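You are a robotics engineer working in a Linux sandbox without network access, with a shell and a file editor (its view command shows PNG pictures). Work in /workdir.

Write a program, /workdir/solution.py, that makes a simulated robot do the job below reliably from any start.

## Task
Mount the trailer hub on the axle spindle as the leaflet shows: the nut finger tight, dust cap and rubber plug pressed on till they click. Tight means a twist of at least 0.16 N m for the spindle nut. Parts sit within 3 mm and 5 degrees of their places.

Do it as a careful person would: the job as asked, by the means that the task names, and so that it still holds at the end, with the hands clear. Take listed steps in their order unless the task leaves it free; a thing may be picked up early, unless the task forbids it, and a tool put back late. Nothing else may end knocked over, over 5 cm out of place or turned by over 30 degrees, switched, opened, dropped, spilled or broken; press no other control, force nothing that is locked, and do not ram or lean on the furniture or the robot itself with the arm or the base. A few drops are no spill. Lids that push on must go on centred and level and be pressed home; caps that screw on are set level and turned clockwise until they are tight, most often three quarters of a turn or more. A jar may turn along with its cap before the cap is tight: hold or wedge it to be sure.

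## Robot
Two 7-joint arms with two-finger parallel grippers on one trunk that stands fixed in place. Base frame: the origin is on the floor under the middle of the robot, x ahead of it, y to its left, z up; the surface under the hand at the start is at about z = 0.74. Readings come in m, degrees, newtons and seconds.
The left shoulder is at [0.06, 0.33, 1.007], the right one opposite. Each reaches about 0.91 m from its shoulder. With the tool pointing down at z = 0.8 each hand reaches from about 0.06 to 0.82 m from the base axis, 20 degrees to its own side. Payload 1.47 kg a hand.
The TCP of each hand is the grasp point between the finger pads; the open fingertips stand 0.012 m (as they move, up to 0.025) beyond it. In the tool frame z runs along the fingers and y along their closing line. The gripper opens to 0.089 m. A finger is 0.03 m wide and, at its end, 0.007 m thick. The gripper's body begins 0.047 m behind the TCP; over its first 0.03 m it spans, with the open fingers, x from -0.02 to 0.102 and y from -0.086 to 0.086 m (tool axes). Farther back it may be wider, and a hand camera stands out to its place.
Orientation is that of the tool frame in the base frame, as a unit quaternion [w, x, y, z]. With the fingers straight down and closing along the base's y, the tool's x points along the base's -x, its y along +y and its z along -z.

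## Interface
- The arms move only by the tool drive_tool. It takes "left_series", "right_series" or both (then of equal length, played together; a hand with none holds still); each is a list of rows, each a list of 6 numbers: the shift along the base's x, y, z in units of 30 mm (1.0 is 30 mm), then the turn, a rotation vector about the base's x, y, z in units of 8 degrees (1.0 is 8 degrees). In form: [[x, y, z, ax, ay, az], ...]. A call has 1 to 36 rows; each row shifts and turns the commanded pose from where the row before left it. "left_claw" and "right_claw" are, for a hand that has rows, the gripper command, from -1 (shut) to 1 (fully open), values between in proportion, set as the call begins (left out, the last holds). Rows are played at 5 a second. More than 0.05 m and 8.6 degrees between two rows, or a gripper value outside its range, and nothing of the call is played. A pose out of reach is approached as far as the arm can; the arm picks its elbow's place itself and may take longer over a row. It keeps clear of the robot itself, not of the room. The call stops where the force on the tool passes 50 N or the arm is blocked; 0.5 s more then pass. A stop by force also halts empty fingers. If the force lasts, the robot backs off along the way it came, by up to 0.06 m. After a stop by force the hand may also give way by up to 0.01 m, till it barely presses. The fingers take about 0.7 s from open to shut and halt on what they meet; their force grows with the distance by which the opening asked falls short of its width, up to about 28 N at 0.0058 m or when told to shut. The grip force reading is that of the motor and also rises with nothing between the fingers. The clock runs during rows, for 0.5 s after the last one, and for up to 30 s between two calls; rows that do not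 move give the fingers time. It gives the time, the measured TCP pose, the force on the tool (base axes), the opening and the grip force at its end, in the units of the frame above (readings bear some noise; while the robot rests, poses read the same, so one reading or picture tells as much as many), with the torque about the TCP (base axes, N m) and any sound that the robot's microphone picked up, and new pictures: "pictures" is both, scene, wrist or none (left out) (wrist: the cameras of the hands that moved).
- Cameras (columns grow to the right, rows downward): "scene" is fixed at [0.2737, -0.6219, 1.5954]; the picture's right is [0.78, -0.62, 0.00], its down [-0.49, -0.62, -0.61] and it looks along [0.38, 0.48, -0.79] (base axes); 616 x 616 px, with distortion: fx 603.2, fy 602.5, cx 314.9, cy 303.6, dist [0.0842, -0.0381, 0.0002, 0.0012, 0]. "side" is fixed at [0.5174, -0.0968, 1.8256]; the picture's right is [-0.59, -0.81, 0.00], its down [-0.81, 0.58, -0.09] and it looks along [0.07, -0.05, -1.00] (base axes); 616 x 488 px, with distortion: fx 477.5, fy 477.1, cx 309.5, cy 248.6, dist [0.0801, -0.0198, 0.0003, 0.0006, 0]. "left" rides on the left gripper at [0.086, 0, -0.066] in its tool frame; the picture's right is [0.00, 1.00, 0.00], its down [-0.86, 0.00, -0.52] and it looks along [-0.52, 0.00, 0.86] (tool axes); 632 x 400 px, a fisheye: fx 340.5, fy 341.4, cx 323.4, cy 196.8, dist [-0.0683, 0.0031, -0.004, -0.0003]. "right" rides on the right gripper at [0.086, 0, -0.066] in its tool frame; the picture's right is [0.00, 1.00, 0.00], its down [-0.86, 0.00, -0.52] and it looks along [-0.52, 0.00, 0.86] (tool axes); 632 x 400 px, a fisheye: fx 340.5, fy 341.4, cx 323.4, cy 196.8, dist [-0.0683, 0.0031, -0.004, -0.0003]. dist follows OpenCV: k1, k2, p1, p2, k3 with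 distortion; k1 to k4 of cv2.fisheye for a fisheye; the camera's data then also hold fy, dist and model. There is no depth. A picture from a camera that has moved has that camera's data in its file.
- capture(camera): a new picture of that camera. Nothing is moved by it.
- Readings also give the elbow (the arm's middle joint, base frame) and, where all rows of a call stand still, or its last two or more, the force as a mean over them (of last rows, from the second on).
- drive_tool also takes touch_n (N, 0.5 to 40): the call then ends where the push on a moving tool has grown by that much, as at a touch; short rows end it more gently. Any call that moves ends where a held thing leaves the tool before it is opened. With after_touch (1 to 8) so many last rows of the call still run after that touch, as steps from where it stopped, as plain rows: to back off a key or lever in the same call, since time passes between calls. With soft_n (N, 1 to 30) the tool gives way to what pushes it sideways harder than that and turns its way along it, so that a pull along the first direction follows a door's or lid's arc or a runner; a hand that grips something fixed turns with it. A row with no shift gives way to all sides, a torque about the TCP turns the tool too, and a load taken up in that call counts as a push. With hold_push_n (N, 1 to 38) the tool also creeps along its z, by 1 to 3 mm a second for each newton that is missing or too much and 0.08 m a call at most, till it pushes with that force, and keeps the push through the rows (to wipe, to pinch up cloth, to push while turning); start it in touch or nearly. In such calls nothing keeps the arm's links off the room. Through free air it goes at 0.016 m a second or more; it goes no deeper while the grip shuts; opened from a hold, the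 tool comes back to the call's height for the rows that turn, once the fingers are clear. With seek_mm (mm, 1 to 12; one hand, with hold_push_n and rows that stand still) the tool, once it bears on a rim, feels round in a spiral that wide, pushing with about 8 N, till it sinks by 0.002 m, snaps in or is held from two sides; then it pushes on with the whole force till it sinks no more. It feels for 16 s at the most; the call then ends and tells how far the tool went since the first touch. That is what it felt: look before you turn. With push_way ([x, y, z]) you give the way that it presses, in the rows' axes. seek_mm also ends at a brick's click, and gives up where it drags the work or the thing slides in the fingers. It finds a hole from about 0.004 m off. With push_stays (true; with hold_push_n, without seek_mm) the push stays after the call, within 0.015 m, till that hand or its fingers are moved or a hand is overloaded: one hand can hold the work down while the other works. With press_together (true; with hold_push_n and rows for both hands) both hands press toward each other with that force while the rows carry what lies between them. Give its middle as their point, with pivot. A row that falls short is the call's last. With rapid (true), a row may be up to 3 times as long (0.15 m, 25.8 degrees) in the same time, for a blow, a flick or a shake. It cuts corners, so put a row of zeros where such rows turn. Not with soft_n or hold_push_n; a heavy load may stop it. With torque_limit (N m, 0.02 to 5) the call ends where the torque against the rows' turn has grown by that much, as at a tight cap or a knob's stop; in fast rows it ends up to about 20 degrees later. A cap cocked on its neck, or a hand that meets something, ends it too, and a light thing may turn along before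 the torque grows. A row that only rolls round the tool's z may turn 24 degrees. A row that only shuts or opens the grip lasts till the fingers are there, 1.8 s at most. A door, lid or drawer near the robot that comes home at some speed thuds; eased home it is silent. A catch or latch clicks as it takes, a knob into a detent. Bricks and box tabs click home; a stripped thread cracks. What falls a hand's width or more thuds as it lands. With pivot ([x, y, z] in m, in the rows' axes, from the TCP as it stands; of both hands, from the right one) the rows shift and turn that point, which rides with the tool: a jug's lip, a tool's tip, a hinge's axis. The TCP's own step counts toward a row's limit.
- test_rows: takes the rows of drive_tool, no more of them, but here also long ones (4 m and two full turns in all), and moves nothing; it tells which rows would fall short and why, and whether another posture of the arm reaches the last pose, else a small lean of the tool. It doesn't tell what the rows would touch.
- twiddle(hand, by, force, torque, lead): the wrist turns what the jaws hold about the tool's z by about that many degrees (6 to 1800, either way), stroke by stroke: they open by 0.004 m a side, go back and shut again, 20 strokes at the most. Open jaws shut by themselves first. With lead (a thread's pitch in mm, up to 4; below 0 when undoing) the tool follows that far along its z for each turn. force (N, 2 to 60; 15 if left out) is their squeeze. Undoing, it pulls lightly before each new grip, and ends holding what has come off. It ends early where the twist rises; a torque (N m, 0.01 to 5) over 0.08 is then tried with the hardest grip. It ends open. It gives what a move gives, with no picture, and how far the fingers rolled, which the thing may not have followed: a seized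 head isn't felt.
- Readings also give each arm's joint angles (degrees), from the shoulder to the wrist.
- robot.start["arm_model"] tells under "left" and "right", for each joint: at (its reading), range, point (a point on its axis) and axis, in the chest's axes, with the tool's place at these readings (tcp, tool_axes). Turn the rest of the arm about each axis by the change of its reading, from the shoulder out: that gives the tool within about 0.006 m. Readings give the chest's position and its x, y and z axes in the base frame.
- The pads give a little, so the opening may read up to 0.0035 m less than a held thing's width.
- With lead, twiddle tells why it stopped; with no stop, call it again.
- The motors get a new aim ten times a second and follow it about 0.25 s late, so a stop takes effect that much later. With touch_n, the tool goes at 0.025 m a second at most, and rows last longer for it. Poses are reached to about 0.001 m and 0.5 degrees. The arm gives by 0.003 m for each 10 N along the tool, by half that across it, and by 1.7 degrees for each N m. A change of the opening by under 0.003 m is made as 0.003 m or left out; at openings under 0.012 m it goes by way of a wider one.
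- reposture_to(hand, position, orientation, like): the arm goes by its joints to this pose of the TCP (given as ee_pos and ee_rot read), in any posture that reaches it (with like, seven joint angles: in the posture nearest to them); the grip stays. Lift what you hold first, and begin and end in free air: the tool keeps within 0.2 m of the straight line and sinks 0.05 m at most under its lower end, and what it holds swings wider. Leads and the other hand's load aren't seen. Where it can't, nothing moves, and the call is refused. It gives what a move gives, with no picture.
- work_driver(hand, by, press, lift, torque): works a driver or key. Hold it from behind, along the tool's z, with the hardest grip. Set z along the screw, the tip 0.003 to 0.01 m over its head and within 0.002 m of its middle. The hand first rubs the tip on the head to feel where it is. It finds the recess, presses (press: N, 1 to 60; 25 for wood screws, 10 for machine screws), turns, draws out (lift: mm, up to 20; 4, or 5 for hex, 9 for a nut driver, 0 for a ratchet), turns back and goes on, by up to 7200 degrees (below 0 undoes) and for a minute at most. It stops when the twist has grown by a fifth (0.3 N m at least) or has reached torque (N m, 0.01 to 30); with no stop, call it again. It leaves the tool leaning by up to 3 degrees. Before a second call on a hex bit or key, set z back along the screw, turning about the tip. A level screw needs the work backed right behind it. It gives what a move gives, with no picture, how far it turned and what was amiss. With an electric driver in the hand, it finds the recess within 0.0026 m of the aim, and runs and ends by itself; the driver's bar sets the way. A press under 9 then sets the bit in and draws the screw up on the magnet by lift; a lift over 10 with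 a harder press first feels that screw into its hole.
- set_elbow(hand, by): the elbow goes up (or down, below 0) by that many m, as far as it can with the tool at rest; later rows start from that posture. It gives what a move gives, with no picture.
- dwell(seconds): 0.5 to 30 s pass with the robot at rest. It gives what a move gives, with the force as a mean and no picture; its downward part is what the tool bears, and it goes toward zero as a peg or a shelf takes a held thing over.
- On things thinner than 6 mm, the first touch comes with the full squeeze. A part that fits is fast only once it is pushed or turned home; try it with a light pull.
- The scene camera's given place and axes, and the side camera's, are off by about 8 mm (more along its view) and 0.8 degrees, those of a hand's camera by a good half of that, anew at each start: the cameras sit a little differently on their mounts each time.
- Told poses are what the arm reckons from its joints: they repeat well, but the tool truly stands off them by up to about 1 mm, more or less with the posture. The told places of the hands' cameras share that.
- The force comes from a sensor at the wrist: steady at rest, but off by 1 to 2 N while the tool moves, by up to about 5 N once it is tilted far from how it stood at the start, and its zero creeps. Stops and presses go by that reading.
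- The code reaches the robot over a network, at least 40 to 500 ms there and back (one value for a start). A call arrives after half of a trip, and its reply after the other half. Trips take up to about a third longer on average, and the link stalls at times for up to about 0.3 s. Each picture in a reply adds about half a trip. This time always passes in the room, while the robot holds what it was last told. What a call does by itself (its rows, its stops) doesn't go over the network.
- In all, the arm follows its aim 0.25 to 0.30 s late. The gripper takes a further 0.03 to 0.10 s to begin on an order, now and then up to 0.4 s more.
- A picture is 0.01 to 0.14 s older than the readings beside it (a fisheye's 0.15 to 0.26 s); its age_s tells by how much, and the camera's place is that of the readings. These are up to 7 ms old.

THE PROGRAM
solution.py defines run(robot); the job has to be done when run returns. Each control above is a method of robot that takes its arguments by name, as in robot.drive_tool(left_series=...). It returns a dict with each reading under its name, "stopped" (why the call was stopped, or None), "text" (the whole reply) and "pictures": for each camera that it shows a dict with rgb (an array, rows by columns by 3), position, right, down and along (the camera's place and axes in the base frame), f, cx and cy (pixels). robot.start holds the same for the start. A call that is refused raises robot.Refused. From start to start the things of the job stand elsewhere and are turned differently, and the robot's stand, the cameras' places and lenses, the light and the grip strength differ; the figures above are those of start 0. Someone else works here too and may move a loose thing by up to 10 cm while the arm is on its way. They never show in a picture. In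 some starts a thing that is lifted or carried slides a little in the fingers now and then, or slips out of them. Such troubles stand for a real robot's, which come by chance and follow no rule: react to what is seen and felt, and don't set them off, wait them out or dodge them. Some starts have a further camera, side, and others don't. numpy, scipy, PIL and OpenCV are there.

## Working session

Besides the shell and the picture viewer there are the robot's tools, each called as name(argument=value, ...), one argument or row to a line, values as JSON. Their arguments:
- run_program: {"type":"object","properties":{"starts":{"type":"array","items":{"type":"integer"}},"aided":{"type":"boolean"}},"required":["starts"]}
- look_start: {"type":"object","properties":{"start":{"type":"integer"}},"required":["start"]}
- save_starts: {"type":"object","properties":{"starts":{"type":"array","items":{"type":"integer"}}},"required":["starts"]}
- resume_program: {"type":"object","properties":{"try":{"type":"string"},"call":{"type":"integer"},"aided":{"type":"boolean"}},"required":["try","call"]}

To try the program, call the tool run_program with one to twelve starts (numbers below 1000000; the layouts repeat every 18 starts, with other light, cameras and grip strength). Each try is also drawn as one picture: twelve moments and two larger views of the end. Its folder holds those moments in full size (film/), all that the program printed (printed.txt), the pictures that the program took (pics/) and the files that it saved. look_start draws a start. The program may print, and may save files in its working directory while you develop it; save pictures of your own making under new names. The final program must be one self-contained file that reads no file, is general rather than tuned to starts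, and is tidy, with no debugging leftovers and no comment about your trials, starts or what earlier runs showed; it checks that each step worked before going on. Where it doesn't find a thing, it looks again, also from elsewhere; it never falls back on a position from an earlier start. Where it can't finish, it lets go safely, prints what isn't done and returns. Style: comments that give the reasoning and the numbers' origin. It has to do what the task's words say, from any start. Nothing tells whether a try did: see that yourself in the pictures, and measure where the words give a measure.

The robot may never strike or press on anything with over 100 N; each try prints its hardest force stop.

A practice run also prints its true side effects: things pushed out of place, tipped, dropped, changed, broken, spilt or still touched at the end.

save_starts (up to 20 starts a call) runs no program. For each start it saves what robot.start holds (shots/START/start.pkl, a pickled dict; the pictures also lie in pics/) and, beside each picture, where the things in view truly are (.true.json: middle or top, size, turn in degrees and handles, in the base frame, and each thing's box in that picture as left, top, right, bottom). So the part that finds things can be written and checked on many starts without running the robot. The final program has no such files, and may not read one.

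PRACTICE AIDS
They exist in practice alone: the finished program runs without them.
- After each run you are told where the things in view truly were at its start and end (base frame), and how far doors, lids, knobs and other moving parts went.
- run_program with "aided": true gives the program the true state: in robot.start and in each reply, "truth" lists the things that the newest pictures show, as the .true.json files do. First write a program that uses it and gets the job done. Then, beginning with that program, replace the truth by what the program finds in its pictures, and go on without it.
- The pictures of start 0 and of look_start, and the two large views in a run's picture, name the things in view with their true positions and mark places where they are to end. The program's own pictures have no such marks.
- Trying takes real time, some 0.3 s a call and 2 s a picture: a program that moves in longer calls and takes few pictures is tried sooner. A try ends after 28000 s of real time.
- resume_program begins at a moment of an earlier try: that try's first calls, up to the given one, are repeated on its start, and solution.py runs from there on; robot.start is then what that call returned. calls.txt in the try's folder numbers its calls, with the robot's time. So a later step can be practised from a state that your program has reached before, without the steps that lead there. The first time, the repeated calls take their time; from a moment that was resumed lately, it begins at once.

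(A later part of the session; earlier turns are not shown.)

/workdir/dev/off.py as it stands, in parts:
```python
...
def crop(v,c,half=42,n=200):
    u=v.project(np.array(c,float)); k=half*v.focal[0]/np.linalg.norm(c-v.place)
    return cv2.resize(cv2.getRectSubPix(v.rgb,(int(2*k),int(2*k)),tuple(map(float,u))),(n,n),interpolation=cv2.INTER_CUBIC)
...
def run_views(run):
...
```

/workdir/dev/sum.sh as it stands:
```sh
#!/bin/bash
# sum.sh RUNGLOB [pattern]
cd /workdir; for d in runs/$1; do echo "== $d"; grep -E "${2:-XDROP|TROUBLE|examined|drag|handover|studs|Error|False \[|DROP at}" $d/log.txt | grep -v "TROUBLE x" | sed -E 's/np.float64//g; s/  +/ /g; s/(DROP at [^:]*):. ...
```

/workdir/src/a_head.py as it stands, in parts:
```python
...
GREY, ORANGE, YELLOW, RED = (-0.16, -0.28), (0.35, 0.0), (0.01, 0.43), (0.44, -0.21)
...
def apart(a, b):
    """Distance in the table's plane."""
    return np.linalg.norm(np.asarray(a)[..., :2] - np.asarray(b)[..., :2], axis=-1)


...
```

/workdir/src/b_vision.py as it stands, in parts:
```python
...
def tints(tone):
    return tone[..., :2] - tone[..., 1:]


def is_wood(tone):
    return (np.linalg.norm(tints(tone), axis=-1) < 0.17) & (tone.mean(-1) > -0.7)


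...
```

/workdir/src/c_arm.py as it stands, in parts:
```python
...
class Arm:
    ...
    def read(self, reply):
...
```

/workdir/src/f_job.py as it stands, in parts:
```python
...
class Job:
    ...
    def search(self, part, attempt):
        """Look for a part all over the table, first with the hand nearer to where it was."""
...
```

```bash
cd /workdir; dev/sum.sh '024_*' 'XDROP|TROUBLE|examined|drag|handover|studs|Error|False \[|DROP at|END' 175
```

```text
== runs/024_start131
86 XDROP grease seal r 142 z 91 spindle [ 507.75 -130.75] -> [ 477. -268. 765.] t56
117 examined grease seal True [ 471.94 -266.48 759.18] 46.89 err [-0.6 5.3 1.8] t56
117 choose grease seal right [ 477.51 -268.49 778.97 -199.84 10. ] False [-2.4 0. 20.52] -36.89
129 TROUBLE the grease seal is not in the hand
170 examined grease seal True [ 471.24 -266.63 758.4 ] 47.55 err [-0.3 5.9 2.6] t56
170 drag grease seal right [ 494.53 -275.13 767.4 -200. 0. ] [ 46.98 -17.1 0. ]
182 TROUBLE the grease seal has not followed the fingers
227 TROUBLE the grease seal is not seen on the spindle
277 TROUBLE the grease seal is not seen on the spindle
323 TROUBLE the grease seal is not seen on the spindle
373 TROUBLE the grease seal is not seen on the spindle
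END grease seal [ 496 -266 768] t90; large bearing [444 71 748] t0; trailer hub [604 121 778] t0; small bearing [ 635 -234 747] t0; thrust washer [ 586 -355 762] t0; nut retai
== runs/024_start136
99 XDROP grease seal r 92 z 136 spindle [660.25 -30.25] -> [ 677. -428. 744.] t0
122 examined grease seal True [ 677.02 -427.45 739.75] 0.00 err [0.5 0.1 0.3] t0
167 XDROP large bearing r 99 z 99 spindle [660.25 -30.25] -> [603. 121. 748.] t0
191 examined large bearing True [602.62 120.46 739.75] 0.00 err [ 0.7 -0.1 0.3] t0
238 XDROP hub r 118 z 55 spindle [660.25 -30.25] -> [ 520. -118. 791.] t49
292 TROUBLE the hub is not seen on the spindle
344 TROUBLE the hub is not seen on the spindle
389 TROUBLE the hub is not seen on the spindle
441 TROUBLE the hub is not seen on the spindle
495 TROUBLE the hub is not seen on the spindle
540 TROUBLE the hub is not seen on the spindle
END grease seal [660 -30 789] t0; large bearing [660 -30 802] t0; trailer hub [ 520 -118 791] t49; small bearing [ 461 -314 747] t0; thrust washer [ 663 -201 762] t0; nut reta
== runs/024_start137
 DROP at [0.3397, 0.4396, 1.0394] [0.6187, 0.0016, 0.9288]
88 XDROP grease seal r 20 z 164 spindle [610.25 19.75] -> [721. 79. 744.] t0
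119 examined grease seal True [720.92 78.78 739.83] 0.00 err [ 0.2 -0.1 0.2] t0
 DROP at [0.595, 0.1284, 0.858] [0.34, -0.4397, 1.039]
165 XDROP large bearing r 110 z 93 spindle [610.25 19.75] -> [595. 128. 748.] t0
196 examined large bearing True [595.4 128.25 739.83] 0.00 err [-0.5 -0.1 0.2] t0
 DROP at [0.547, 0.1028, 0.9745] [0.3397, -0.4407, 1.0402]
240 XDROP hub r 104 z 161 spindle [610.25 19.75] -> [547. 303. 778.] t180
263 examined hub False [547.16 303.74 739.83] 0.00 err [-0.7 0.1 -0.3] t180
281 studs -12.74
287 handover 55.90 27.90 [-0.3 -0.3 -0.2] [ -1.4 0.3 -17.1]
326 XDROP small bearing r 126 z 55 spindle [610.25 19.75] -> [ 613. -161. 747.] t180
357 examined small bearing False [ 613.05 -160.37 739.83] 0.00 err [-0.6 -0. -0.3] t180
393 handover 44.30 27.40 [0.5 0.1 1. ] [-1. -0.1 -0.7]
 DROP at [0.3398, 0.4403, 1.0397] [0.5672, -0.0836, 0.8626]
434 XDROP washer r 112 z 103 spindle [610.25 19.75] -> [567. -86. 741.] t0
466 examined washer True [566.82 -85.49 739.83] 0.00 err [-0.5 0.1 -0.3] t0
466 choose washer right [ 568.79 -84.78 767.75 -160. -20. ] False [-11.51 0. 25.52] -20.00
488 examined washer True [ 661.26 -229.15 739.83] 0.00 err [-0.9 -0.1 -0.3] t0
532 XDROP nut r 129 z 51 spindle [610.25 19.75] -> [520. -72. 747.] t0
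570 examined nut True [519.95 -71.39 739.83] 0.00 err [ 0.4 0.4 -0.3] t0
583 TROUBLE the nut is not in the hand
624 examined nut True [481.4 2.27 739.83] 0.00 err [-0.4 0.5 -0.3] t0
680 XDROP nut retainer r 9 z 162 spindle [610.25 19.75] -> [637. -81. 745.] t0
703 examined nut retainer True [637.07 -80.15 739.83] 0.00 err [ 0.6 0.6 -0.3] t0
747 XDROP dust cap r 147 z 86 spindle [610.25 19.75] -> [517. -49. 768.] t91
813 TROUBLE the dust cap is not seen on the spindle
885 TROUBLE the dust cap is not seen on the spindle
949 TROUBLE the dust cap is not seen on the spindle
1022 TROUBLE the dust cap is not seen on the spindle
1089 TROUBLE the dust cap is not seen on the spindle
1158 TROUBLE the dust cap is not seen on the spindle
END grease seal [609 20 789] t0; large bearing [610 20 802] t0; trailer hub [610 20 824] t0; small bearing [610 20 855] t0; thrust washer [610 19 864] t0; nut retainer [610 20
== runs/024_start142
72 XDROP grease seal r 68 z 99 spindle [ 608.25 -179.75] -> [ 579. -242. 754.] t0
95 examined grease seal True [ 578.16 -240.7 750.4 ] 0.58 err [ 1.5 -0.1 -0.4] t0
95 choose grease seal right [ 578.15 -240.7 771.72 -155.38 0. ] False [ 0.01 0. 21.32] 0.20
118 examined grease seal True [ 561.53 -348.89 739.58] 0.00 err [-0.5 1.8 0.4] t0
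135 TROUBLE the grease seal is not in the hand
158 examined grease seal True [ 541.95 -385.12 739.58] 0.00 err [ 1.1 -0.8 0.4] t180
 DROP at [0.3404, 0.4398, 1.0389] [0.5518, -0.0125, 0.8564]
205 XDROP large bearing r 176 z 92 spindle [ 608.25 -179.75] -> None
228 examined large bearing True [550.93 -21.27 739.58] 0.00 err -
274 XDROP hub r 29 z 165 spindle [ 608.25 -179.75] -> None
297 examined hub False [ 410.14 -110.53 739.58] 0.00 err -
315 studs -14.59
323 handover 56.00 27.70 [1.6 4.6 2.8] [ 0.2 -0.2 -16.7]
 DROP at [0.45, 0.0691, 1.0053] [0.4505, -0.2308, 1.0039]
334 TROUBLE a part slipped out of the left hand
336 TROUBLE the left arm refuses: row 1 steps farther than a row can; nothing moved
336 TROUBLE the left arm refuses: row 1 steps farther than a row can; nothing moved
336 TROUBLE the left arm refuses: row 1 steps farther than a row can; nothing moved
336 TROUBLE the left arm refuses: row 1 steps farther than a row can; nothing moved
336 TROUBLE the left arm refuses: row 1 steps farther than a row can; nothing moved
336 TROUBLE the left arm refuses: row 1 steps farther than a row can; nothing moved
336 TROUBLE the left arm refuses: row 1 steps farther than a row can; nothing moved
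336 TROUBLE the left arm refuses: row 1 steps farther than a row can; nothing moved
336 TROUBLE the left arm refuses: row 1 steps farther than a row can; nothing moved
END 
```

```bash
cd /workdir; for s in 131 136 137; do grep -E "stray|pose" runs/024_start$s/log.txt | sed -E 's/np.float64//g; s/  +/ /g' | awk -v s=$s '(s==131&&$1<230)||(s==136&&$1>238&&$1<293)||(s==137&&$1>747&&$1<814)' | cut -c1-150; done; sed -n '/^2[89][0-9]\|^3[0-9][0-9]\|^   3/p' runs/024_start142/log.txt | sed -E 's/np.float64//g; s/  +/ /g' | cut -c1-170 | head -22
cat > /tmp/a.py <<'E'
def note(*a): pass
exec(open('/workdir/dev/off.py').read())
rows=[]
for run,lo,c,h in (('024_start131',110,(477,-268,765),60),('024_start131',195,(496,-266,768),60),('024_start136',239,(520,-118,791),100),('024_start137',748,(517,-49,768),70)):
    calls,W,get=run_views(run)
    ks=[k for k in W if k>lo and 'examine' in W[k][2]]
    ks=[ks[i:i+3] for i in range(0,len(ks)-2,3)]
    ks=next(k for k in ks if apart(np.mean([get(i).place for i in k],0),c)<70); print(run,ks)
    rows.append(np.hstack([crop(get(k),np.array(c,float),h,260) for k in ks]))
cv2.imwrite('/workdir/v/a.png',cv2.cvtColor(np.vstack(rows),cv2.COLOR_RGB2BGR))
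E
python3 /tmp/a.py
```

```text
103 stray [613. 187.] 0.43615496
103 stray [ 471. -263.] 0.31276903
110 pose grease seal [613. 187. 739.93] []
117 pose grease seal [ 471. -263. 739.93] [(True, 0.4, array([ 471.94, -266.48, 759.18]), 47, 0.43), (True, 0.35, array([ 473.47, -266.83, 757.76]), 3
146 stray [599. 205.] 0.6312769
146 stray [649. 179.] 0.36441895
146 stray [ 471. -261.] 0.3457676
154 pose grease seal [599. 205. 739.93] []
162 pose grease seal [649. 179. 739.93] []
170 pose grease seal [ 471. -261. 739.93] [(True, 0.4, array([ 471.24, -266.63, 758.4 ]), 48, 0.42), (True, 0.34, array([ 474.33, -267.41, 761.22]), 3
182 pose grease seal [ 518.22 -283.73 739.93] []
198 stray [613. 187.] 0.4318508
206 pose grease seal [613. 187. 739.93] []
255 stray [ 513. -117.] 0.5671072
261 pose hub [ 513. -117. 739.75] []
278 stray [ 495. -125.] 0.4995595
286 pose hub [ 495. -125. 739.75] []
764 stray [527. -67.] 0.638472
764 stray [597. 73.] 0.260573
771 pose dust cap [527. -67. 739.83] []
778 pose dust cap [597. 73. 739.83] []
795 stray [527. -49.] 0.5989086
795 stray [595. 79.] 0.26603
801 pose dust cap [527. -49. 739.83] []
809 pose dust cap [662.25 19.75 830.83] []
809 pose dust cap [647.02 56.52 830.83] []
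809 pose dust cap [610.25 71.75 830.83] []
809 pose dust cap [573.48 56.52 830.83] []
809 pose dust cap [558.25 19.75 830.83] []
809 pose dust cap [573.48 -17.02 830.83] []
809 pose dust cap [610.25 -32.25 830.83] []
809 pose dust cap [647.02 -17.02 830.83] []
291 stray [ 407. -105.] 0.7650514
297 pose hub [ 407. -105. 739.58] [(False, 0.73, array([ 410.14, -110.53, 739.4 ]), 0, 0.87), (False, 0.32, array([ 410.03, -110.28, 739.44]), 0, 0.88)]
297 examined hub False [ 410.14 -110.53 739.58] 0.00 err -
297 choose hub right [ 410.14 -110.53 806.01 -145.94 0. ] True [ 0. 0. 66.43] 0
301 traced [ 409.64 -110.03 739.58] [ 410.14 -110.12 739.39] 0.81 err -
308 gripped 66.40 27.60 [-0.05 -0. 67.22]
311 held hub 65.60 24.80 [ 0.38 -1.33 4. ] 0.61 err -
313 swung right [ 449.7 -69.6 1003.6 -236.35 89.8 ] [13.9, 5.1, -11.9, 138.5, 92.4, 89.5, -53.2]
314 swung left [ 450. 75.4 1003.1 0.08 153.43] [26.1, 5.9, -25.4, 138.4, 92.3, 91.6, -53.7]
315 studs -14.59
322 meet None [ 450. -70.1 1004. ] [ 450.1 -2. 1005. ]
323 handover 56.00 27.70 [1.6 4.6 2.8] [ 0.2 -0.2 -16.7]
328 back None [ 450.5 -1.8 1005. ]
332 back None [ 450.5 -1.8 1005. ]
 333 [play<glide] heard: thud / stopped in row 9 (left hand): the held thing left the tool; the commanded pose is now the measured one
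334 TROUBLE a part slipped out of the left hand
336 TROUBLE the left arm refuses: row 1 steps farther than a row can; nothing moved
336 TROUBLE the left arm refuses: row 1 steps farther than a row can; nothing moved
336 TROUBLE the left arm refuses: row 1 steps farther than a row can; nothing moved
336 TROUBLE the left arm refuses: row 1 steps farther than a row can; nothing moved
336 TROUBLE the left arm refuses: row 1 steps farther than a row can; nothing moved
336 TROUBLE the left arm refuses: row 1 steps farther than a row can; nothing moved
024_start131 [113, 115, 117]Traceback (most recent call last):
  File "/tmp/a.py", line 8, in <module>
    ks=next(k for k in ks if apart(np.mean([get(i).place for i in k],0),c)<70); print(run,ks)
StopIteration
```

View /workdir/v/a.png

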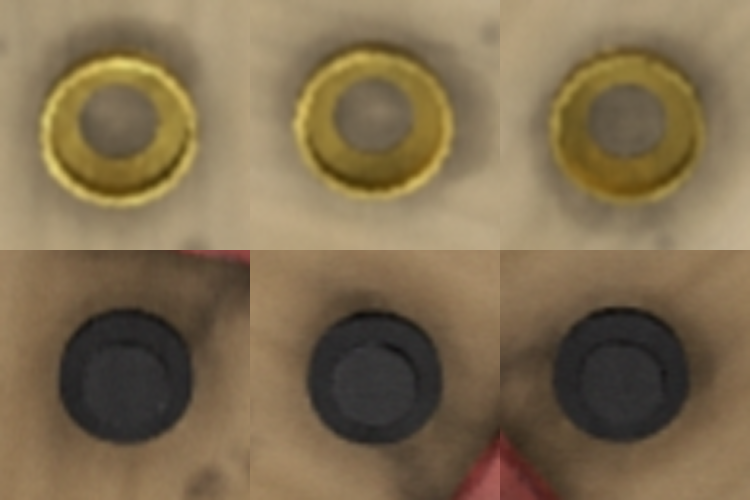

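```bash
cd /workdir; cat > /tmp/a.py <<'E'
def note(*a): pass
exec(open('/workdir/dev/off.py').read())
rows=[]
for run,n,c,h in (('024_start131',117,(477,-268,765),60),('024_start131',182,(496,-266,768),60),('024_start136',261,(520,-118,791),100),('024_start137',801,(517,-49,768),70)):
    calls,W,get=run_views(run); V=[get(k) for k in [k for k in W if k<=n][-3:]]
    r=[crop(v,np.array(c,float),h,200) for v in V]
    for v in V:
        red=(np.linalg.norm(tints(v.tone)-RED,axis=-1)<0.17); v.rgb=np.dstack([255*(~is_wood(v.tone)&~red)]*3).astype(np.uint8); r.append(crop(v,np.array(c,float),h,200))
    rows.append(np.hstack(r))
cv2.imwrite('/workdir/v/a.png',cv2.cvtColor(np.vstack(rows),cv2.COLOR_RGB2BGR))
E
python3 /tmp/a.py >/dev/null
```

```text
(no output)
```

View /workdir/v/a.png

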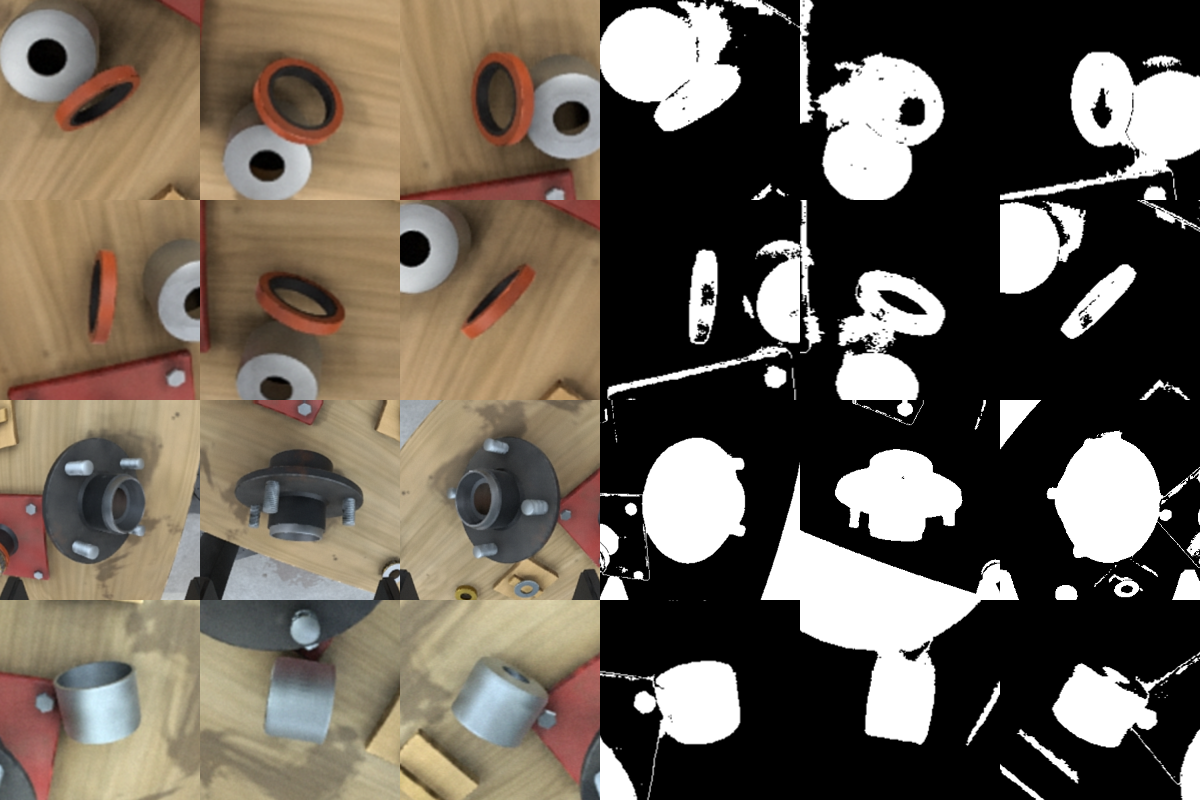

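```bash
cd /workdir; python3 - <<'E'
import pickle,glob,re,numpy as np
tot=0
for d in sorted(glob.glob('runs/01[3-79]_*/log.txt')+glob.glob('runs/02[01]_*/log.txt')):
    L=open(d).read().split('\n'); out=[]; part=None; n=0; sp=None
    for l in L:
        m=re.match(r'\d+ (?:choose|pick) ([a-z ]+?) (left|right)',l)
        if m: part,h=m[1],m[2]
        if re.match(r'\d+ traced',l): n+=1
        m=re.match(r'\d+ spindle \w+ \[(.*?)\]',l)
        if m: sp=np.array(m[1].split(),float)
        m=re.match(r'\s+DROP at \[(.*?)\] \[(.*?)\]',l)
        if m and sp is not None:
            p=1000*np.array(m[1 if h=='left' else 2].split(','),float); key=part.split()[-1] if 'bearing' not in part else part
            t=re.search(r'%s \[([^\]]*)\] t(\d+)'%key,l)
            out.append('%s r%.0f z%.0f>%s'%(part,np.hypot(*(p-sp)[:2]),p[2]-sp[2],t and 't'+t[2]+'z'+t[1].split()[2]))
        elif 'TROUBLE' in l and ('slipped' in l or 'not in the hand' in l) and not (out and out[-1].startswith(part or '?')): out.append(part+'?')
    print(d[5:17],n,out)
E
```

```text
013_start120 2 []
014_start120 4 ['grease seal?']
015_start120 11 []
016_start126 11 ['large bearing r201 z142>t0z748']
016_start127 14 []
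016_start128 6 []
016_start129 10 []
016_start130 14 []
016_start131 13 ['rubber plug r75 z200>t137z156', 'rubber plug r75 z200>t90z16']
016_start132 9 []
016_start133 5 []
016_start134 4 ['hub r92 z254>t51z793']
019_start127 9 []
019_start131 11 ['nut r447 z85>t0z747']
019_start134 12 ['hub?', 'washer r34 z189>t180z741', 'washer r100 z30>t180z741']
020_start127 9 []
020_start134 14 ['nut r110 z194>None']
020_start139 13 ['small bearing r450 z88>t0z747', 'small bearing r448 z176>t0z747', 'rubber plug r347 z65>t0z746']
020_start140 6 ['washer r106 z81>None']
020_start141 11 ['nut retainer r148 z83>t0z745']
021_start131 9 []
021_start135 13 ['grease seal r319 z24>t0z744', 'grease seal r2 z180>t0z789', 'nut r139 z86>t0z747']
021_start142 9 []
021_start143 7 ['hub r321 z133>t0z778', 'hub r12 z241>t177z780']
```

```bash
cd /workdir && ls -la . src dev && wc -l src/*.py && cat dev/build.sh
```

```text
.:
total 140
drwxr-xr-x 13 agent agent  4096 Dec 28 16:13 .
drwxr-xr-x 22 root  root   4096 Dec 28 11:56 ..
drwxr-xr-x  2 agent agent  4096 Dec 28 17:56 __pycache__
drwxr-xr-x  3 agent agent  4096 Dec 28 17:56 dev
drwxr-xr-x  2 agent agent  4096 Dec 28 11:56 pics
drwxr-xr-x 64 agent agent  4096 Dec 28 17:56 runs
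drwxr-xr-x 20 agent agent  4096 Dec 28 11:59 shots
-rw-r--r--  1 agent agent 83733 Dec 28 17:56 solution.py
drwxr-xr-x  2 agent agent  4096 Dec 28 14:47 src
drwxr-xr-x  2 agent agent  4096 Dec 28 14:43 src_v1
drwxr-xr-x  2 agent agent  4096 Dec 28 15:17 src_v2
drwxr-xr-x  2 agent agent  4096 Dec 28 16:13 src_v3
drwxr-xr-x  3 agent agent  4096 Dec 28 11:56 start0
drwxr-xr-x  2 agent agent  4096 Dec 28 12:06 v

dev:
total 100
drwxr-xr-x  3 agent agent 4096 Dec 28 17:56 .
drwxr-xr-x 13 agent agent 4096 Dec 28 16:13 ..
-rw-r--r--  1 agent agent 2415 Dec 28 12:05 ba.py
-rw-r--r--  1 agent agent 2379 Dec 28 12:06 ba2.py
-rw-r--r--  1 agent agent 1883 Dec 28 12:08 base.py
-rwxr-xr-x  1 agent agent  204 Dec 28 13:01 build.sh
-rw-r--r--  1 agent agent 2341 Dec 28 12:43 cal.pkl
-rw-r--r--  1 agent agent  176 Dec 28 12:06 cal0_right.npy
-rw-r--r--  1 agent agent 1819 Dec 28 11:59 cam.py
-rw-r--r--  1 agent agent  914 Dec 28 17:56 exp_drop.py
-rw-r--r--  1 agent agent  741 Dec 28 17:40 exp_turn.py
-rw-r--r--  1 agent agent  574 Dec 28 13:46 inhand.py
-rw-r--r--  1 agent agent 2076 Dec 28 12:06 m1.py
-rw-r--r--  1 agent agent 1329 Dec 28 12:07 m2.py
-rw-r--r--  1 agent agent 1350 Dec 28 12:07 m3.py
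-rw-r--r--  1 agent agent 1099 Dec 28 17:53 mkposes.py
-rw-r--r--  1 agent agent  682 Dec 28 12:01 mont.py
-rw-r--r--  1 agent agent 3299 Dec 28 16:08 off.py
drwxr-xr-x  2 agent agent 4096 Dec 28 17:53 poses
-rwxr-xr-x  1 agent agent  221 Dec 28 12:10 pr.sh
-rw-r--r--  1 agent agent 1323 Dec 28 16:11 slides.py
-rw-r--r--  1 agent agent  132 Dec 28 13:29 sub.py
-rwxr-xr-x  1 agent agent  292 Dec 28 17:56 sum.sh
-rw-r--r--  1 agent agent  700 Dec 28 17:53 tposes.py
-rw-r--r--  1 agent agent  674 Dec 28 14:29 track.py

src:
total 108
drwxr-xr-x  2 agent agent  4096 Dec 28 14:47 .
drwxr-xr-x 13 agent agent  4096 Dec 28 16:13 ..
-rw-r--r--  1 agent agent  6511 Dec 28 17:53 a_head.py
-rw-r--r--  1 agent agent 16490 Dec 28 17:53 b_vision.py
-rw-r--r--  1 agent agent 10344 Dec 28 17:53 c_arm.py
-rw-r--r--  1 agent agent 12312 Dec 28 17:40 d_bench.py
-rw-r--r--  1 agent agent  9626 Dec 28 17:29 e_plan.py
-rw-r--r--  1 agent agent 24605 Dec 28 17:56 f_job.py
-rw-r--r--  1 agent agent  2931 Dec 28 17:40 z_dev.py
  155 src/a_head.py
  299 src/b_vision.py
  205 src/c_arm.py
  216 src/d_bench.py
  153 src/e_plan.py
  478 src/f_job.py
   47 src/z_dev.py
 1553 total
#!/bin/bash
cd /workdir; if [ "$1" = final ]; then cat src/[a-y]_*.py | grep -v '^ *note(' > solution.py; else cat src/[a-z]_*.py > solution.py; fi; python3 -m py_compile solution.py && wc -l solution.py
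```

```bash
cd /workdir && cat src/a_head.py src/b_vision.py
```

```text
"""Mounts a trailer hub on its spindle, part by part as the leaflet shows.

Lengths are in mm and angles in degrees, in the base frame unless said otherwise.
A pose of the tool is (x, y, z, yaw, pitch): yaw is the way the hand's camera faces and
pitch leans the fingers that way; at pitch 0 they point straight down.
"""
from copy import copy
from dataclasses import dataclass, replace
from functools import cache, partial
from itertools import product
from typing import NamedTuple

import cv2
import numpy as np
from scipy.optimize import least_squares
from scipy.spatial.transform import Rotation

# Tints are log(red/green) and log(green/blue) less those of the table's wood in the
# same picture, which takes out the light's colour and the camera's cast.
GREY, ORANGE, YELLOW, RED = (-0.16, -0.28), (0.35, 0.0), (0.01, 0.43), (0.44, -0.21)


class Edge(NamedTuple):
    """A round edge of a part. Black rubber shows only its outline: where its wall faces the
    camera, the edge is seen at the wall's foot, `wall` lower (below 0 for the wall of a bore)."""
    radius: float
    height: float
    wall: float = 0.0


@dataclass(frozen=True)
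class Part:
    """A round part. The sizes are measured on the parts; heights count from its underside."""
    name: str
    height: float
    radius: float
    seat: float     # height of its underside above the table once it is mounted
    width: float    # the gripper's reading when it holds the part
    squeeze: float  # the opening asked for: 6 mm short gives the full force, rubber gets less
    bite: float     # height of the fingertips on the part
    edges: tuple    # by which it is seen from above
    band: float     # radius at which it is plain and has its tint, at the first edge's height
    tint: tuple = GREY

    def bold_edges(self):
        """The edges that are true circles: the nut's outline is a hexagon."""
        return self.edges[:1] if self is NUT else self.edges


SEAL = Part("grease seal", 8, 28, 45, 56, 45, 0, (Edge(22.0, 7.5), Edge(28.2, 7.5)), 25.3, ORANGE)
LARGE = Part("large bearing", 16, 27, 54, 52.6, 45, 1, (Edge(15.4, 16), Edge(22.6, 16)), 19)
HUB = Part("hub", 77, 64, 46, 55.6, 45, 50, (Edge(64, 40), Edge(22.8, 77)), 57)
SMALL = Part("small bearing", 15, 22.5, 108, 43.2, 36, 4, (Edge(10.5, 15), Edge(21.7, 15)), 16)
WASHER = Part("washer", 3, 19, 123, 38.2, 31, -5, (Edge(9.0, 3), Edge(19.0, 3)), 14)
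NUT = Part("nut", 15, 15.6, 126.5, 27, 20, 4, (Edge(8.5, 15), Edge(14.3, 15)), 11.5)
RETAINER = Part("nut retainer", 11, 18.5, 132.5, 36.7, 31, 1, (Edge(9.1, 11), Edge(18.6, 11)), 14, YELLOW)
CAP = Part("dust cap", 41, 28.5, 117, 56.5, 53, 18, (Edge(10.4, 41), Edge(26.7, 41)), 18)
PLUG = Part("rubber plug", 13, 16, 155, 31.3, 28, 2.5, (Edge(16, 11.5, 7.5),), 10)
PARTS = (SEAL, LARGE, HUB, SMALL, WASHER, NUT, RETAINER, CAP, PLUG)  # the leaflet's order

# A part that falls may land upside down. The seal, the washer and the nut are the same on both sides.
UPSIDE_DOWN = {
    LARGE: replace(LARGE, bite=4, edges=(Edge(15.4, 16), Edge(25, 16)), band=20),
    HUB: replace(HUB, width=67.5, squeeze=57, bite=45, edges=(Edge(64, 42), Edge(18.5, 54))),
    SMALL: replace(SMALL, bite=1, edges=(Edge(10.5, 15), Edge(17.5, 15)), band=14),
    RETAINER: replace(RETAINER, edges=(Edge(9.3, 1), Edge(16, 11)), band=12.5, tint=(0.05, 0.5)),
    CAP: replace(CAP, edges=(Edge(28.3, 41), Edge(10.4, 1.5))),
    PLUG: replace(PLUG, edges=(Edge(16, 9.5, 7.5),)),
}

PLUG_STEM_RADIUS = 10.2

SPINDLE_TOP, SPINDLE_TIP_RADIUS = 149.3, 8
PLATE_TOP, PLATE_HALF = 8, 70
REST_TOP, RIDGE_HALF = 21, (29, 7.5)  # the washer lies on the ridge of a wooden rest
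REST_BASE, REST_HALF = 12, (35, 39.5)
FLANGE_TOP = 45
STUD_TOP, STUD_CIRCLE = 65, 49  # the hub's four wheel studs
LEAFLET_HALF, LEAFLET_TOP, LEAFLET_LEAN = 205, 280, np.radians(29)

UP = np.array([0.0, 0.0, 1.0])

# Where parts are sought: all of the table top that the two hands reach (middle, half sides).
AREA = (np.array([570.0, 0.0]), (380, 780))


class Trouble(Exception):
    """A step did not work."""


class Lost(Trouble):
    """The part is no longer between the fingers."""


def heading(angle):
    """The unit vectors, in the table's plane, at these angles."""
    return np.stack([np.cos(np.radians(angle)), np.sin(np.radians(angle))], -1)


def at_height(xy, z):
    xy = np.asarray(xy, float)[..., :2]
    return np.concatenate([xy, np.broadcast_to(z, xy.shape[:-1])[..., None]], -1)


def apart(a, b):
    """Distance in the table's plane."""
    return np.linalg.norm(np.asarray(a)[..., :2] - np.asarray(b)[..., :2], axis=-1)


def tilt(axis):
    return np.degrees(np.arccos(min(axis[2], 1)))


def leaning(angle, toward):
    """The axis that leans by an angle toward a heading."""
    return at_height(np.sin(np.radians(angle)) * heading(toward), np.cos(np.radians(angle)))


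def lean_of(axis):
    """The least turn that brings the upright onto an axis."""
    return Rotation.from_quat([*np.cross(UP, axis), 1 + axis[2]])


# ---------------------------------------------------------------- the hand's shape

def tool_axes(yaw, pitch):
    return Rotation.from_euler("ZY", [yaw, 180 - pitch], degrees=True)


def fingertip(opening):
    """How far the tips stand beyond the TCP: 12 mm when open, more as their 55 mm links swing in."""
    return np.sqrt(55 ** 2 - (opening / 2 - 9) ** 2) - 30


def hand_blocks(opening):
    """Blocks of points (tool frame) that fill the hand; the first four are the fingers."""
    y, z = opening / 2, fingertip(opening)
    boxes = [((-15, 15), (y, y + 7), (z - 11, z)),           # fingertip
             ((-15, 15), (y, y + 14), (z - 50, z - 11)),     # finger
             ((-9, 9), (y, y + 28), (-45, z - 42)),          # link
             ((-9, 9), (20, y + 45), (-70, -42)),            # knuckle
             ((-28, 28), (0, 52), (-77, -47)),               # palm
             ((-38, 38), (0, 52), (-120, -77)),              # body
             ((-60, -38), (0, 18), (-120, -82)),             # box at the back
             ((38, 110), (0, 14), (-100, -63)),              # camera on its bracket
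             ((-48, 48), (0, 48), (-170, -120))]             # wrist
    blocks = []
    for box in boxes:
        step = 11 if blocks else 5.5  # the fingertips go closest to things
        sides = [np.linspace(low, high, int((high - low) / step) + 2) for low, high in box]
        points = np.stack(np.meshgrid(*sides), -1).reshape(-1, 3)
        blocks += [points, points * (1, -1, 1)]
    return blocks


# ---------------------------------------------------------------- seeing

class View:
    """One picture of a hand's fisheye camera."""

    def __init__(self, picture, mount):
        self.rgb = np.ascontiguousarray(picture["rgb"])
        self.focal = np.array([picture["f"], picture["fy"]])
        self.middle = np.array([picture["cx"], picture["cy"]])
        self.dist = np.array(picture["dist"], float)
        self.told_place = 1000 * np.array(picture["position"])
        self.told_axes = Rotation.from_matrix([picture[k] for k in ("right", "down", "along")]).as_matrix()
        self.correct(mount)
        # Wood is the one large warm surface, and the yardstick for all colours.
        tone = np.log(self.rgb.astype(np.float32) + 8)
        warm = tints(tone)
        wood = (abs(warm[..., 0] - 0.2) < 0.18) & (abs(warm[..., 1] - 0.47) < 0.33) & (self.rgb[..., 1] > 50)
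        self.tone = tone - np.median(tone[wood if wood.sum() > 2000 else tone[..., 0] > 0], 0)
        rows, columns = np.indices(wood.shape)  # the lens shows a disc of about 1 rad
        self.valid = (np.hypot(columns - self.middle[0], rows - self.middle[1]) < self.focal[0]).astype(np.float32)
        self.valid[:3] = self.valid[-3:] = self.valid[:, :3] = self.valid[:, -3:] = 0

    def correct(self, mount):
        """Apply how far the camera sits off its told place (shift and turn, in its own axes)."""
        self.place = self.told_place + mount[:3] @ self.told_axes
        self.axes = Rotation.from_rotvec(-mount[3:6], degrees=True).as_matrix() @ self.told_axes

    def squared(self, axis, pivot):
        """The view as it would be if all were turned about a pivot till that axis stood upright."""
        view, turn = copy(self), lean_of(axis).as_matrix()
        view.place, view.axes = pivot + (self.place - pivot) @ turn, self.axes @ turn
        return view

    def hide(self, points):
        """Leave out the part of the picture that a body with these points covers."""
        outline = cv2.convexHull(self.project(points).astype(np.int32))
        cv2.fillPoly(self.valid, [outline], 0)
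        cv2.polylines(self.valid, [outline], True, 0, 7)

    def project(self, points):
        q = (points - self.place) @ self.axes.T
        r = np.hypot(q[..., 0], q[..., 1]) + 1e-9
        t = np.minimum(np.arctan2(r, q[..., 2]), 1.4)  # the lens model folds back beyond 80 degrees
        bent = t * np.polyval(np.r_[self.dist[::-1], 1], t * t)
        return self.middle + self.focal * q[..., :2] * (bent / r)[..., None]

    def bearings(self, pixels):
        flat = ((pixels - self.middle) / self.focal).reshape(-1, 1, 2)
        return at_height(cv2.fisheye.undistortPoints(flat, np.eye(3), self.dist)[:, 0], 1.0)

    def on_plane(self, bearings, z):
        rays = bearings @ self.axes
        return self.place + rays * ((z - self.place[2]) / rays[:, 2:])

    def sample(self, image, points):
        return cv2.remap(image, self.project(points).astype(np.float32), None, cv2.INTER_CUBIC)


def tints(tone):
    return tone[..., :2] - tone[..., 1:]


def is_wood(tone):
    return (np.linalg.norm(tints(tone), axis=-1) < 0.17) & (tone.mean(-1) > -0.7)


def cells(centre, counts, size):
    """The x, y of the cells of a map around a centre."""
    sides = [size * (np.arange(n) - (n - 1) / 2) for n in np.broadcast_to(counts, 2)]
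    return np.asarray(centre)[:2] + np.stack(np.meshgrid(*sides), -1)


def calibrate(views, table):
    """How the camera truly sits on the hand, and the table's height, from the wood's grain.

    A speck of grain must fall on the same spot of the table in all views. These differ
    in place, yaw and pitch, which fixes all six figures of the mount.
    """
    sift, specks = cv2.SIFT_create(1500, contrastThreshold=0.008), []
    for view in views:
        xy = cells(view.on_plane(np.array([[0, -0.1, 1]]), table)[0], 750, 0.8)
        plane = at_height(xy, table)
        wood = is_wood(view.sample(view.tone, plane)) & (view.sample(view.valid, plane) > 0.5)
        grey = cv2.cvtColor(view.sample(view.rgb, plane), cv2.COLOR_RGB2GRAY)
        found, looks = sift.detectAndCompute(grey, cv2.erode(wood.astype(np.uint8), np.ones((13, 13))))
        if len(found) > 10:
            specks.append((view, at_height(xy[0, 0] + 0.8 * cv2.KeyPoint_convert(found), table), looks))
    pairs = []
    for i, (one, here, looks) in enumerate(specks):
        for other, there, others in specks[:i]:
            a, b = np.array([(m.queryIdx, m.trainIdx) for m, n in cv2.BFMatcher().knnMatch(looks, others, k=2)
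                             if m.distance < 0.75 * n.distance], int).reshape(-1, 2).T
            near = apart(here[a], there[b]) < 40
            if near.sum() > 5:
                pairs.append((one, other, one.bearings(one.project(here[a[near]])), other.project(there[b[near]])))
    if len(pairs) < 2 * len(views):
        raise Trouble("too little of the table's grain is seen to calibrate a hand's camera")

    def misfit(guess):
        for view in views:
            view.correct(guess)
        return np.concatenate([(other.project(one.on_plane(rays, guess[6])) - pixels).ravel()
                               for one, other, rays, pixels in pairs])

    guess = np.r_[np.zeros(6), table]
    for loss, pixels in (("soft_l1", 2.0), ("cauchy", 0.6)):
        guess = least_squares(misfit, guess, loss=loss, f_scale=pixels, x_scale="jac", max_nfev=40).x
    if np.median(abs(misfit(guess))) > 1.5:
        raise Trouble("the views of a hand's camera do not agree")
    return guess[:6], guess[6]


class Plan:
    """Views blended into a map of one level plane. Only what lies at its height comes out sharp."""

    def __init__(self, views, centre, half, z, size=1.0, even=False):
        counts = np.ceil(np.broadcast_to(half, 2) / size / 4).astype(int)
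        self.size, self.xy = size, cells(centre, 8 * counts, size)
        coarse = at_height(cells(centre, counts, 8 * size), z)
        tone, edge, total = 0, 0, 1e-12
        for view in views:
            # Near and steep views count most, unless all are to count evenly.
            # Projection is smooth: every 8th cell is enough.
            distance = np.linalg.norm(coarse - view.place, axis=-1)
            merit = (max(view.place[2] - z, 0) ** 4 / distance ** 6) ** (0.15 if even else 1)
            pixels, merit = (cv2.resize(a.astype(np.float32), None, fx=8, fy=8) for a in (view.project(coarse), merit))
            weight = merit * cv2.remap(view.valid, pixels, None, cv2.INTER_NEAREST)
            seen = cv2.remap(view.tone, pixels, None, cv2.INTER_LINEAR)
            dx, dy = (cv2.Sobel(seen, -1, *way, scale=0.125 / size) for way in ((1, 0), (0, 1)))
            xx, yy, xy = (cv2.transform(a, np.ones((1, 3))) for a in (dx * dx, dy * dy, dx * dy))
            # Edges as doubled angles, so that dark-on-light equals light-on-dark; their
            # strength levels off at 8 % a mm, about twice that of the wood's grain.
            edge = edge + (xx - yy + 2j * xy) * (weight / (xx + yy + 0.08 ** 2))
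            tone, total = tone + seen * weight[..., None], total + weight
        self.tone, self.seen = (tone / total[..., None]).astype(np.float32), total > 1e-9
        self.edge = (edge / total).astype(np.complex64)

    def ring(self, radius):
        offsets = cells((0, 0), 2 * int(radius / self.size) + 7, self.size)
        weights = np.exp(-0.5 * ((apart(offsets, (0, 0)) - radius) / (0.6 * self.size)) ** 2)
        return weights / weights.sum(), np.arctan2(offsets[..., 1], offsets[..., 0])

    def ring_mean(self, values, radius):
        return cv2.filter2D(values, -1, self.ring(radius)[0])

    def ring_edge(self, radius):
        """For each cell, how much of a circle round it is an edge (0 to 1)."""
        weights, angle = self.ring(radius)
        return (cv2.filter2D(self.edge.real.copy(), -1, weights * np.cos(2 * angle))
                + cv2.filter2D(self.edge.imag.copy(), -1, weights * np.sin(2 * angle)))

    def best(self, score):
        cell = np.unravel_index(np.argmax(score), score.shape)
        return float(score[cell]), self.xy[cell]

    def at(self, values, xy):
        column, row = np.moveaxis(np.rint((xy - self.xy[0, 0]) / self.size).astype(int), -1, 0)
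        return values[row.clip(0, len(values) - 1), column.clip(0, values.shape[1] - 1)]

    def near(self, values, xy):
        return values[apart(self.xy, xy) < 1.5].max()

    def sides(self, centre, yaws, distance, along):
        """For each yaw, how much of a straight side is an edge; it faces that way, so far from the centre."""
        xy = centre[:2] + distance * heading(yaws)[..., None, :] + along[:, None] * heading(yaws + 90)[..., None, :]
        return (self.at(self.edge, xy).mean(-1) * np.exp(-2j * np.radians(yaws))).real


def likeness(part, plan_at):
    """For each cell, how well the part fits there: about 0.7 for the part itself.

    plan_at(height) gives the plan at that height on the part.
    """
    edges = [plan_at(edge.height).ring_edge(edge.radius) for edge in part.edges]
    plan, outermost = plan_at(part.edges[0].height), max(part.edges).radius
    tone = plan.ring_mean(plan.tone, part.band)
    mottle = np.sqrt(np.maximum(plan.ring_mean(plan.tone ** 2, part.band) - tone ** 2, 0).mean(-1))
    score = (np.min(edges, 0) + np.mean(edges, 0)) / 2 - 0.4 * mottle
    score -= 2 * np.maximum(np.linalg.norm(tints(tone) - part.tint, axis=-1) - 0.06, 0)
    if outermost - part.band > 4:  # a narrower ring is all edge in a blurred picture
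        score -= np.maximum(plan.ring_edge(part.band), 0)
    if part.name == PLUG.name:  # it has few edges to tell it by, but it is black
        score -= np.maximum(tone.mean(-1) + 0.55, 0)
    return np.where(plan.ring_mean(plan.seen.astype(np.float32), outermost) > 0.7, score, -1)


def polygon_yaw(views, centre, z, corners, across):
    """The way one side of a regular polygon faces."""
    yaws = np.arange(0, 360 / corners)
    half_side = across / 2 * np.tan(np.pi / corners)
    fit = Plan(views, centre, across, z, across / 80).sides(
        centre, yaws[:, None] + np.arange(0, 360, 360 / corners), across / 2, np.linspace(-0.9, 0.9, 25) * half_side)
    return np.degrees(np.angle(np.sum(fit.mean(1) * np.exp(1j * np.radians(yaws * corners))))) / corners


def yaw_of(part, views, place):
    """The way a flat of the nut faces, a stud of the hub stands, or the rest's ridge runs."""
    if part is NUT:
        return polygon_yaw(views, place, place[2] + part.height, 6, part.width)
    if part is HUB:  # bright studs on a dark flange
        plan, yaws = Plan(views, place, 64, place[2] + STUD_TOP - 3), np.arange(0, 360, 2)
        bright = plan.at(plan.tone.mean(-1), place[:2] + STUD_CIRCLE * heading(yaws))
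        return np.degrees(np.angle(np.sum(bright * np.exp(4j * np.radians(yaws))))) / 4
    if part is WASHER:
        plan, yaws = Plan(views, place, 64, place[2] - REST_TOP + REST_BASE), np.arange(0, 180, 2)
        along = np.linspace(-32, 32, 33)
        return float(yaws[np.argmax(sum(plan.sides(place, yaws + 90 * k, REST_HALF[k % 2], along) for k in range(4)))])
    return 0.0


@dataclass
class Fit:
    """Where a part's edges were found."""
    place: np.ndarray
    axis: np.ndarray
    share: float  # of the points on the edges, those that were seen where they belong


def trace(views, place, edges, axis=UP, sink=0.05, lean=0.05, blur=1.0, reach=6):
    """Refine a place and axis to a fraction of a pixel from the edges round them.

    They may be off by `reach` sideways, by about `sink` in height and `lean` degrees in
    tilt. Blur shifts an edge evenly all round, so the radii may be off by about `blur`.
    """
    views = [view.squared(axis, place) for view in views]
    plans = [Plan(views, place, max(edges).radius + reach + 3, place[2] + edge.height, 0.5) for edge in edges]
    score = sum(plan.ring_edge(edge.radius) for plan, edge in zip(plans, edges))
    start = plans[0].best(score - 9.0 * (apart(plans[0].xy, place) > reach))[1]
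    guess = first = np.r_[start, place[2], 0, 0, [edge.radius for edge in edges]]
    doubt = np.r_[9, 9, sink, lean, lean, [blur] * len(edges)]
    spokes, offsets = heading(np.arange(0, 360, 6)), np.arange(-2.4, 2.5, 0.1)

    def frame(x):
        return Rotation.from_rotvec([x[3], x[4], 0], degrees=True).as_matrix()

    def misfit(x):
        gaps = []
        for view, rays, heights, k in marks:
            eye, rays = (view.place - x[:3]) @ frame(x), rays @ view.axes @ frame(x)
            gaps.append(apart(eye + rays * ((heights - eye[2]) / rays[:, 2])[:, None], (0, 0)) - x[5 + k])
        return np.concatenate([0.5 * (x - first) / doubt, *gaps])

    for _ in range(3):
        marks = []
        for view in views:
            for k, edge in enumerate(edges):
                facing = edge.wall * (spokes @ (view.place - guess[:3])[:2] - edge.radius) > 0
                heights = edge.height - abs(edge.wall) * facing
                points = guess[:3] + at_height((guess[5 + k] + offsets)[:, None, None] * spokes, heights) @ frame(guess).T
                strip = cv2.GaussianBlur(view.sample(view.rgb.astype(np.float32), points), (1, 0), 0.1, sigmaY=2.5)
                slope = np.linalg.norm(np.gradient(strip, 0.1, axis=0), axis=-1)
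                step = np.argmax(slope * np.cos(offsets / 2.2)[:, None], 0), np.arange(len(spokes))
                sure = (slope[step] > 6) & (abs(offsets[step[0]]) < 2) & (view.sample(view.valid, points)[step] > 0.5)
                if sure.any():
                    marks.append((view, view.bearings(view.project(points[step][sure])), heights[sure], k))
        fit = least_squares(misfit, guess, loss=lambda z: robust(z, len(first)), f_scale=0.25)
        guess = fit.x
    share = np.sum(abs(fit.fun[len(first):]) < 0.5) / (len(views) * len(edges) * len(spokes))
    return Fit(place + lean_of(axis).apply(guess[:3] - place), lean_of(axis).apply(frame(guess)[:, 2]), share)


def robust(squares, plain):
    """Cauchy's loss with its derivatives, but plain squares for the first few residuals."""
    loss = np.array([np.log1p(squares), 1 / (1 + squares), -1 / (1 + squares) ** 2])
    loss[:, :plain] = squares[:plain], np.ones(plain), np.zeros(plain)
    return loss


def pose_of(part, views, spot):
    """How a fallen part lies near a spot on what bears it: its shape that way up and its fit, or None.

    Either side may be up, and it may lean any way; each such pose is tried, 12 degrees and 4 mm apart.
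    """
    shapes, found = {part, UPSIDE_DOWN.get(part, part)}, {}
    for angle, count in ((0, 1), (12, 6), (24, 11), (36, 15), (48, 18)):
        for axis in (leaning(angle, toward) for toward in np.arange(count) * 360 / count):
            squared = [view.squared(axis, spot) for view in views]
            plan_at = cache(lambda height: Plan(squared, spot, part.radius + 26, spot[2] + height, even=True))
            for shape, z in product(shapes, range(0, 25, 4)):
                score, plan = likeness(shape, lambda height: plan_at(z + height)), plan_at(z + shape.edges[0].height)
                score, xy = plan.best(score - 9.0 * (apart(plan.xy, spot) > 22))
                if score > found.get((shape, angle), [0.25])[0]:  # what is not this part scores 0.2 at most
                    found[shape, angle] = score, spot + lean_of(axis).apply(at_height(xy, spot[2] + z) - spot), axis
    fits = [(shape, trace(views, place, shape.bold_edges(), axis, sink=2, lean=6, blur=0.3, reach=2), score)
            for (shape, _), (score, place, axis) in found.items()]
    note("pose", part.name, spot, [(s is part, round(c, 2), f.place, round(tilt(f.axis)), round(float(f.share), 2)) for s, f, c in sorted(fits, key=lambda f: -f[1].share - f[2])[:3]])
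    if max([fit.share for _, fit, _ in fits], default=0) < 0.4:
        return None
    shape, fit, _ = max(fits, key=lambda entry: entry[1].share + entry[2])
    if part is PLUG:  # its outline is the same either way up, but the stem shows
        plan = Plan([view.squared(fit.axis, fit.place) for view in views], fit.place, 16,
                    fit.place[2] + shape.edges[0].height + 3.5, 0.5)
        stem = plan.near(plan.ring_edge(PLUG_STEM_RADIUS), fit.place)
        note("stem", stem)
        true = UPSIDE_DOWN[part] if stem > 0.2 else part  # about 0.4 with the stem up, and under 0.1 without
        fit.place, shape = fit.place + (shape.edges[0].height - true.edges[0].height) * fit.axis, true
    return shape, fit
```

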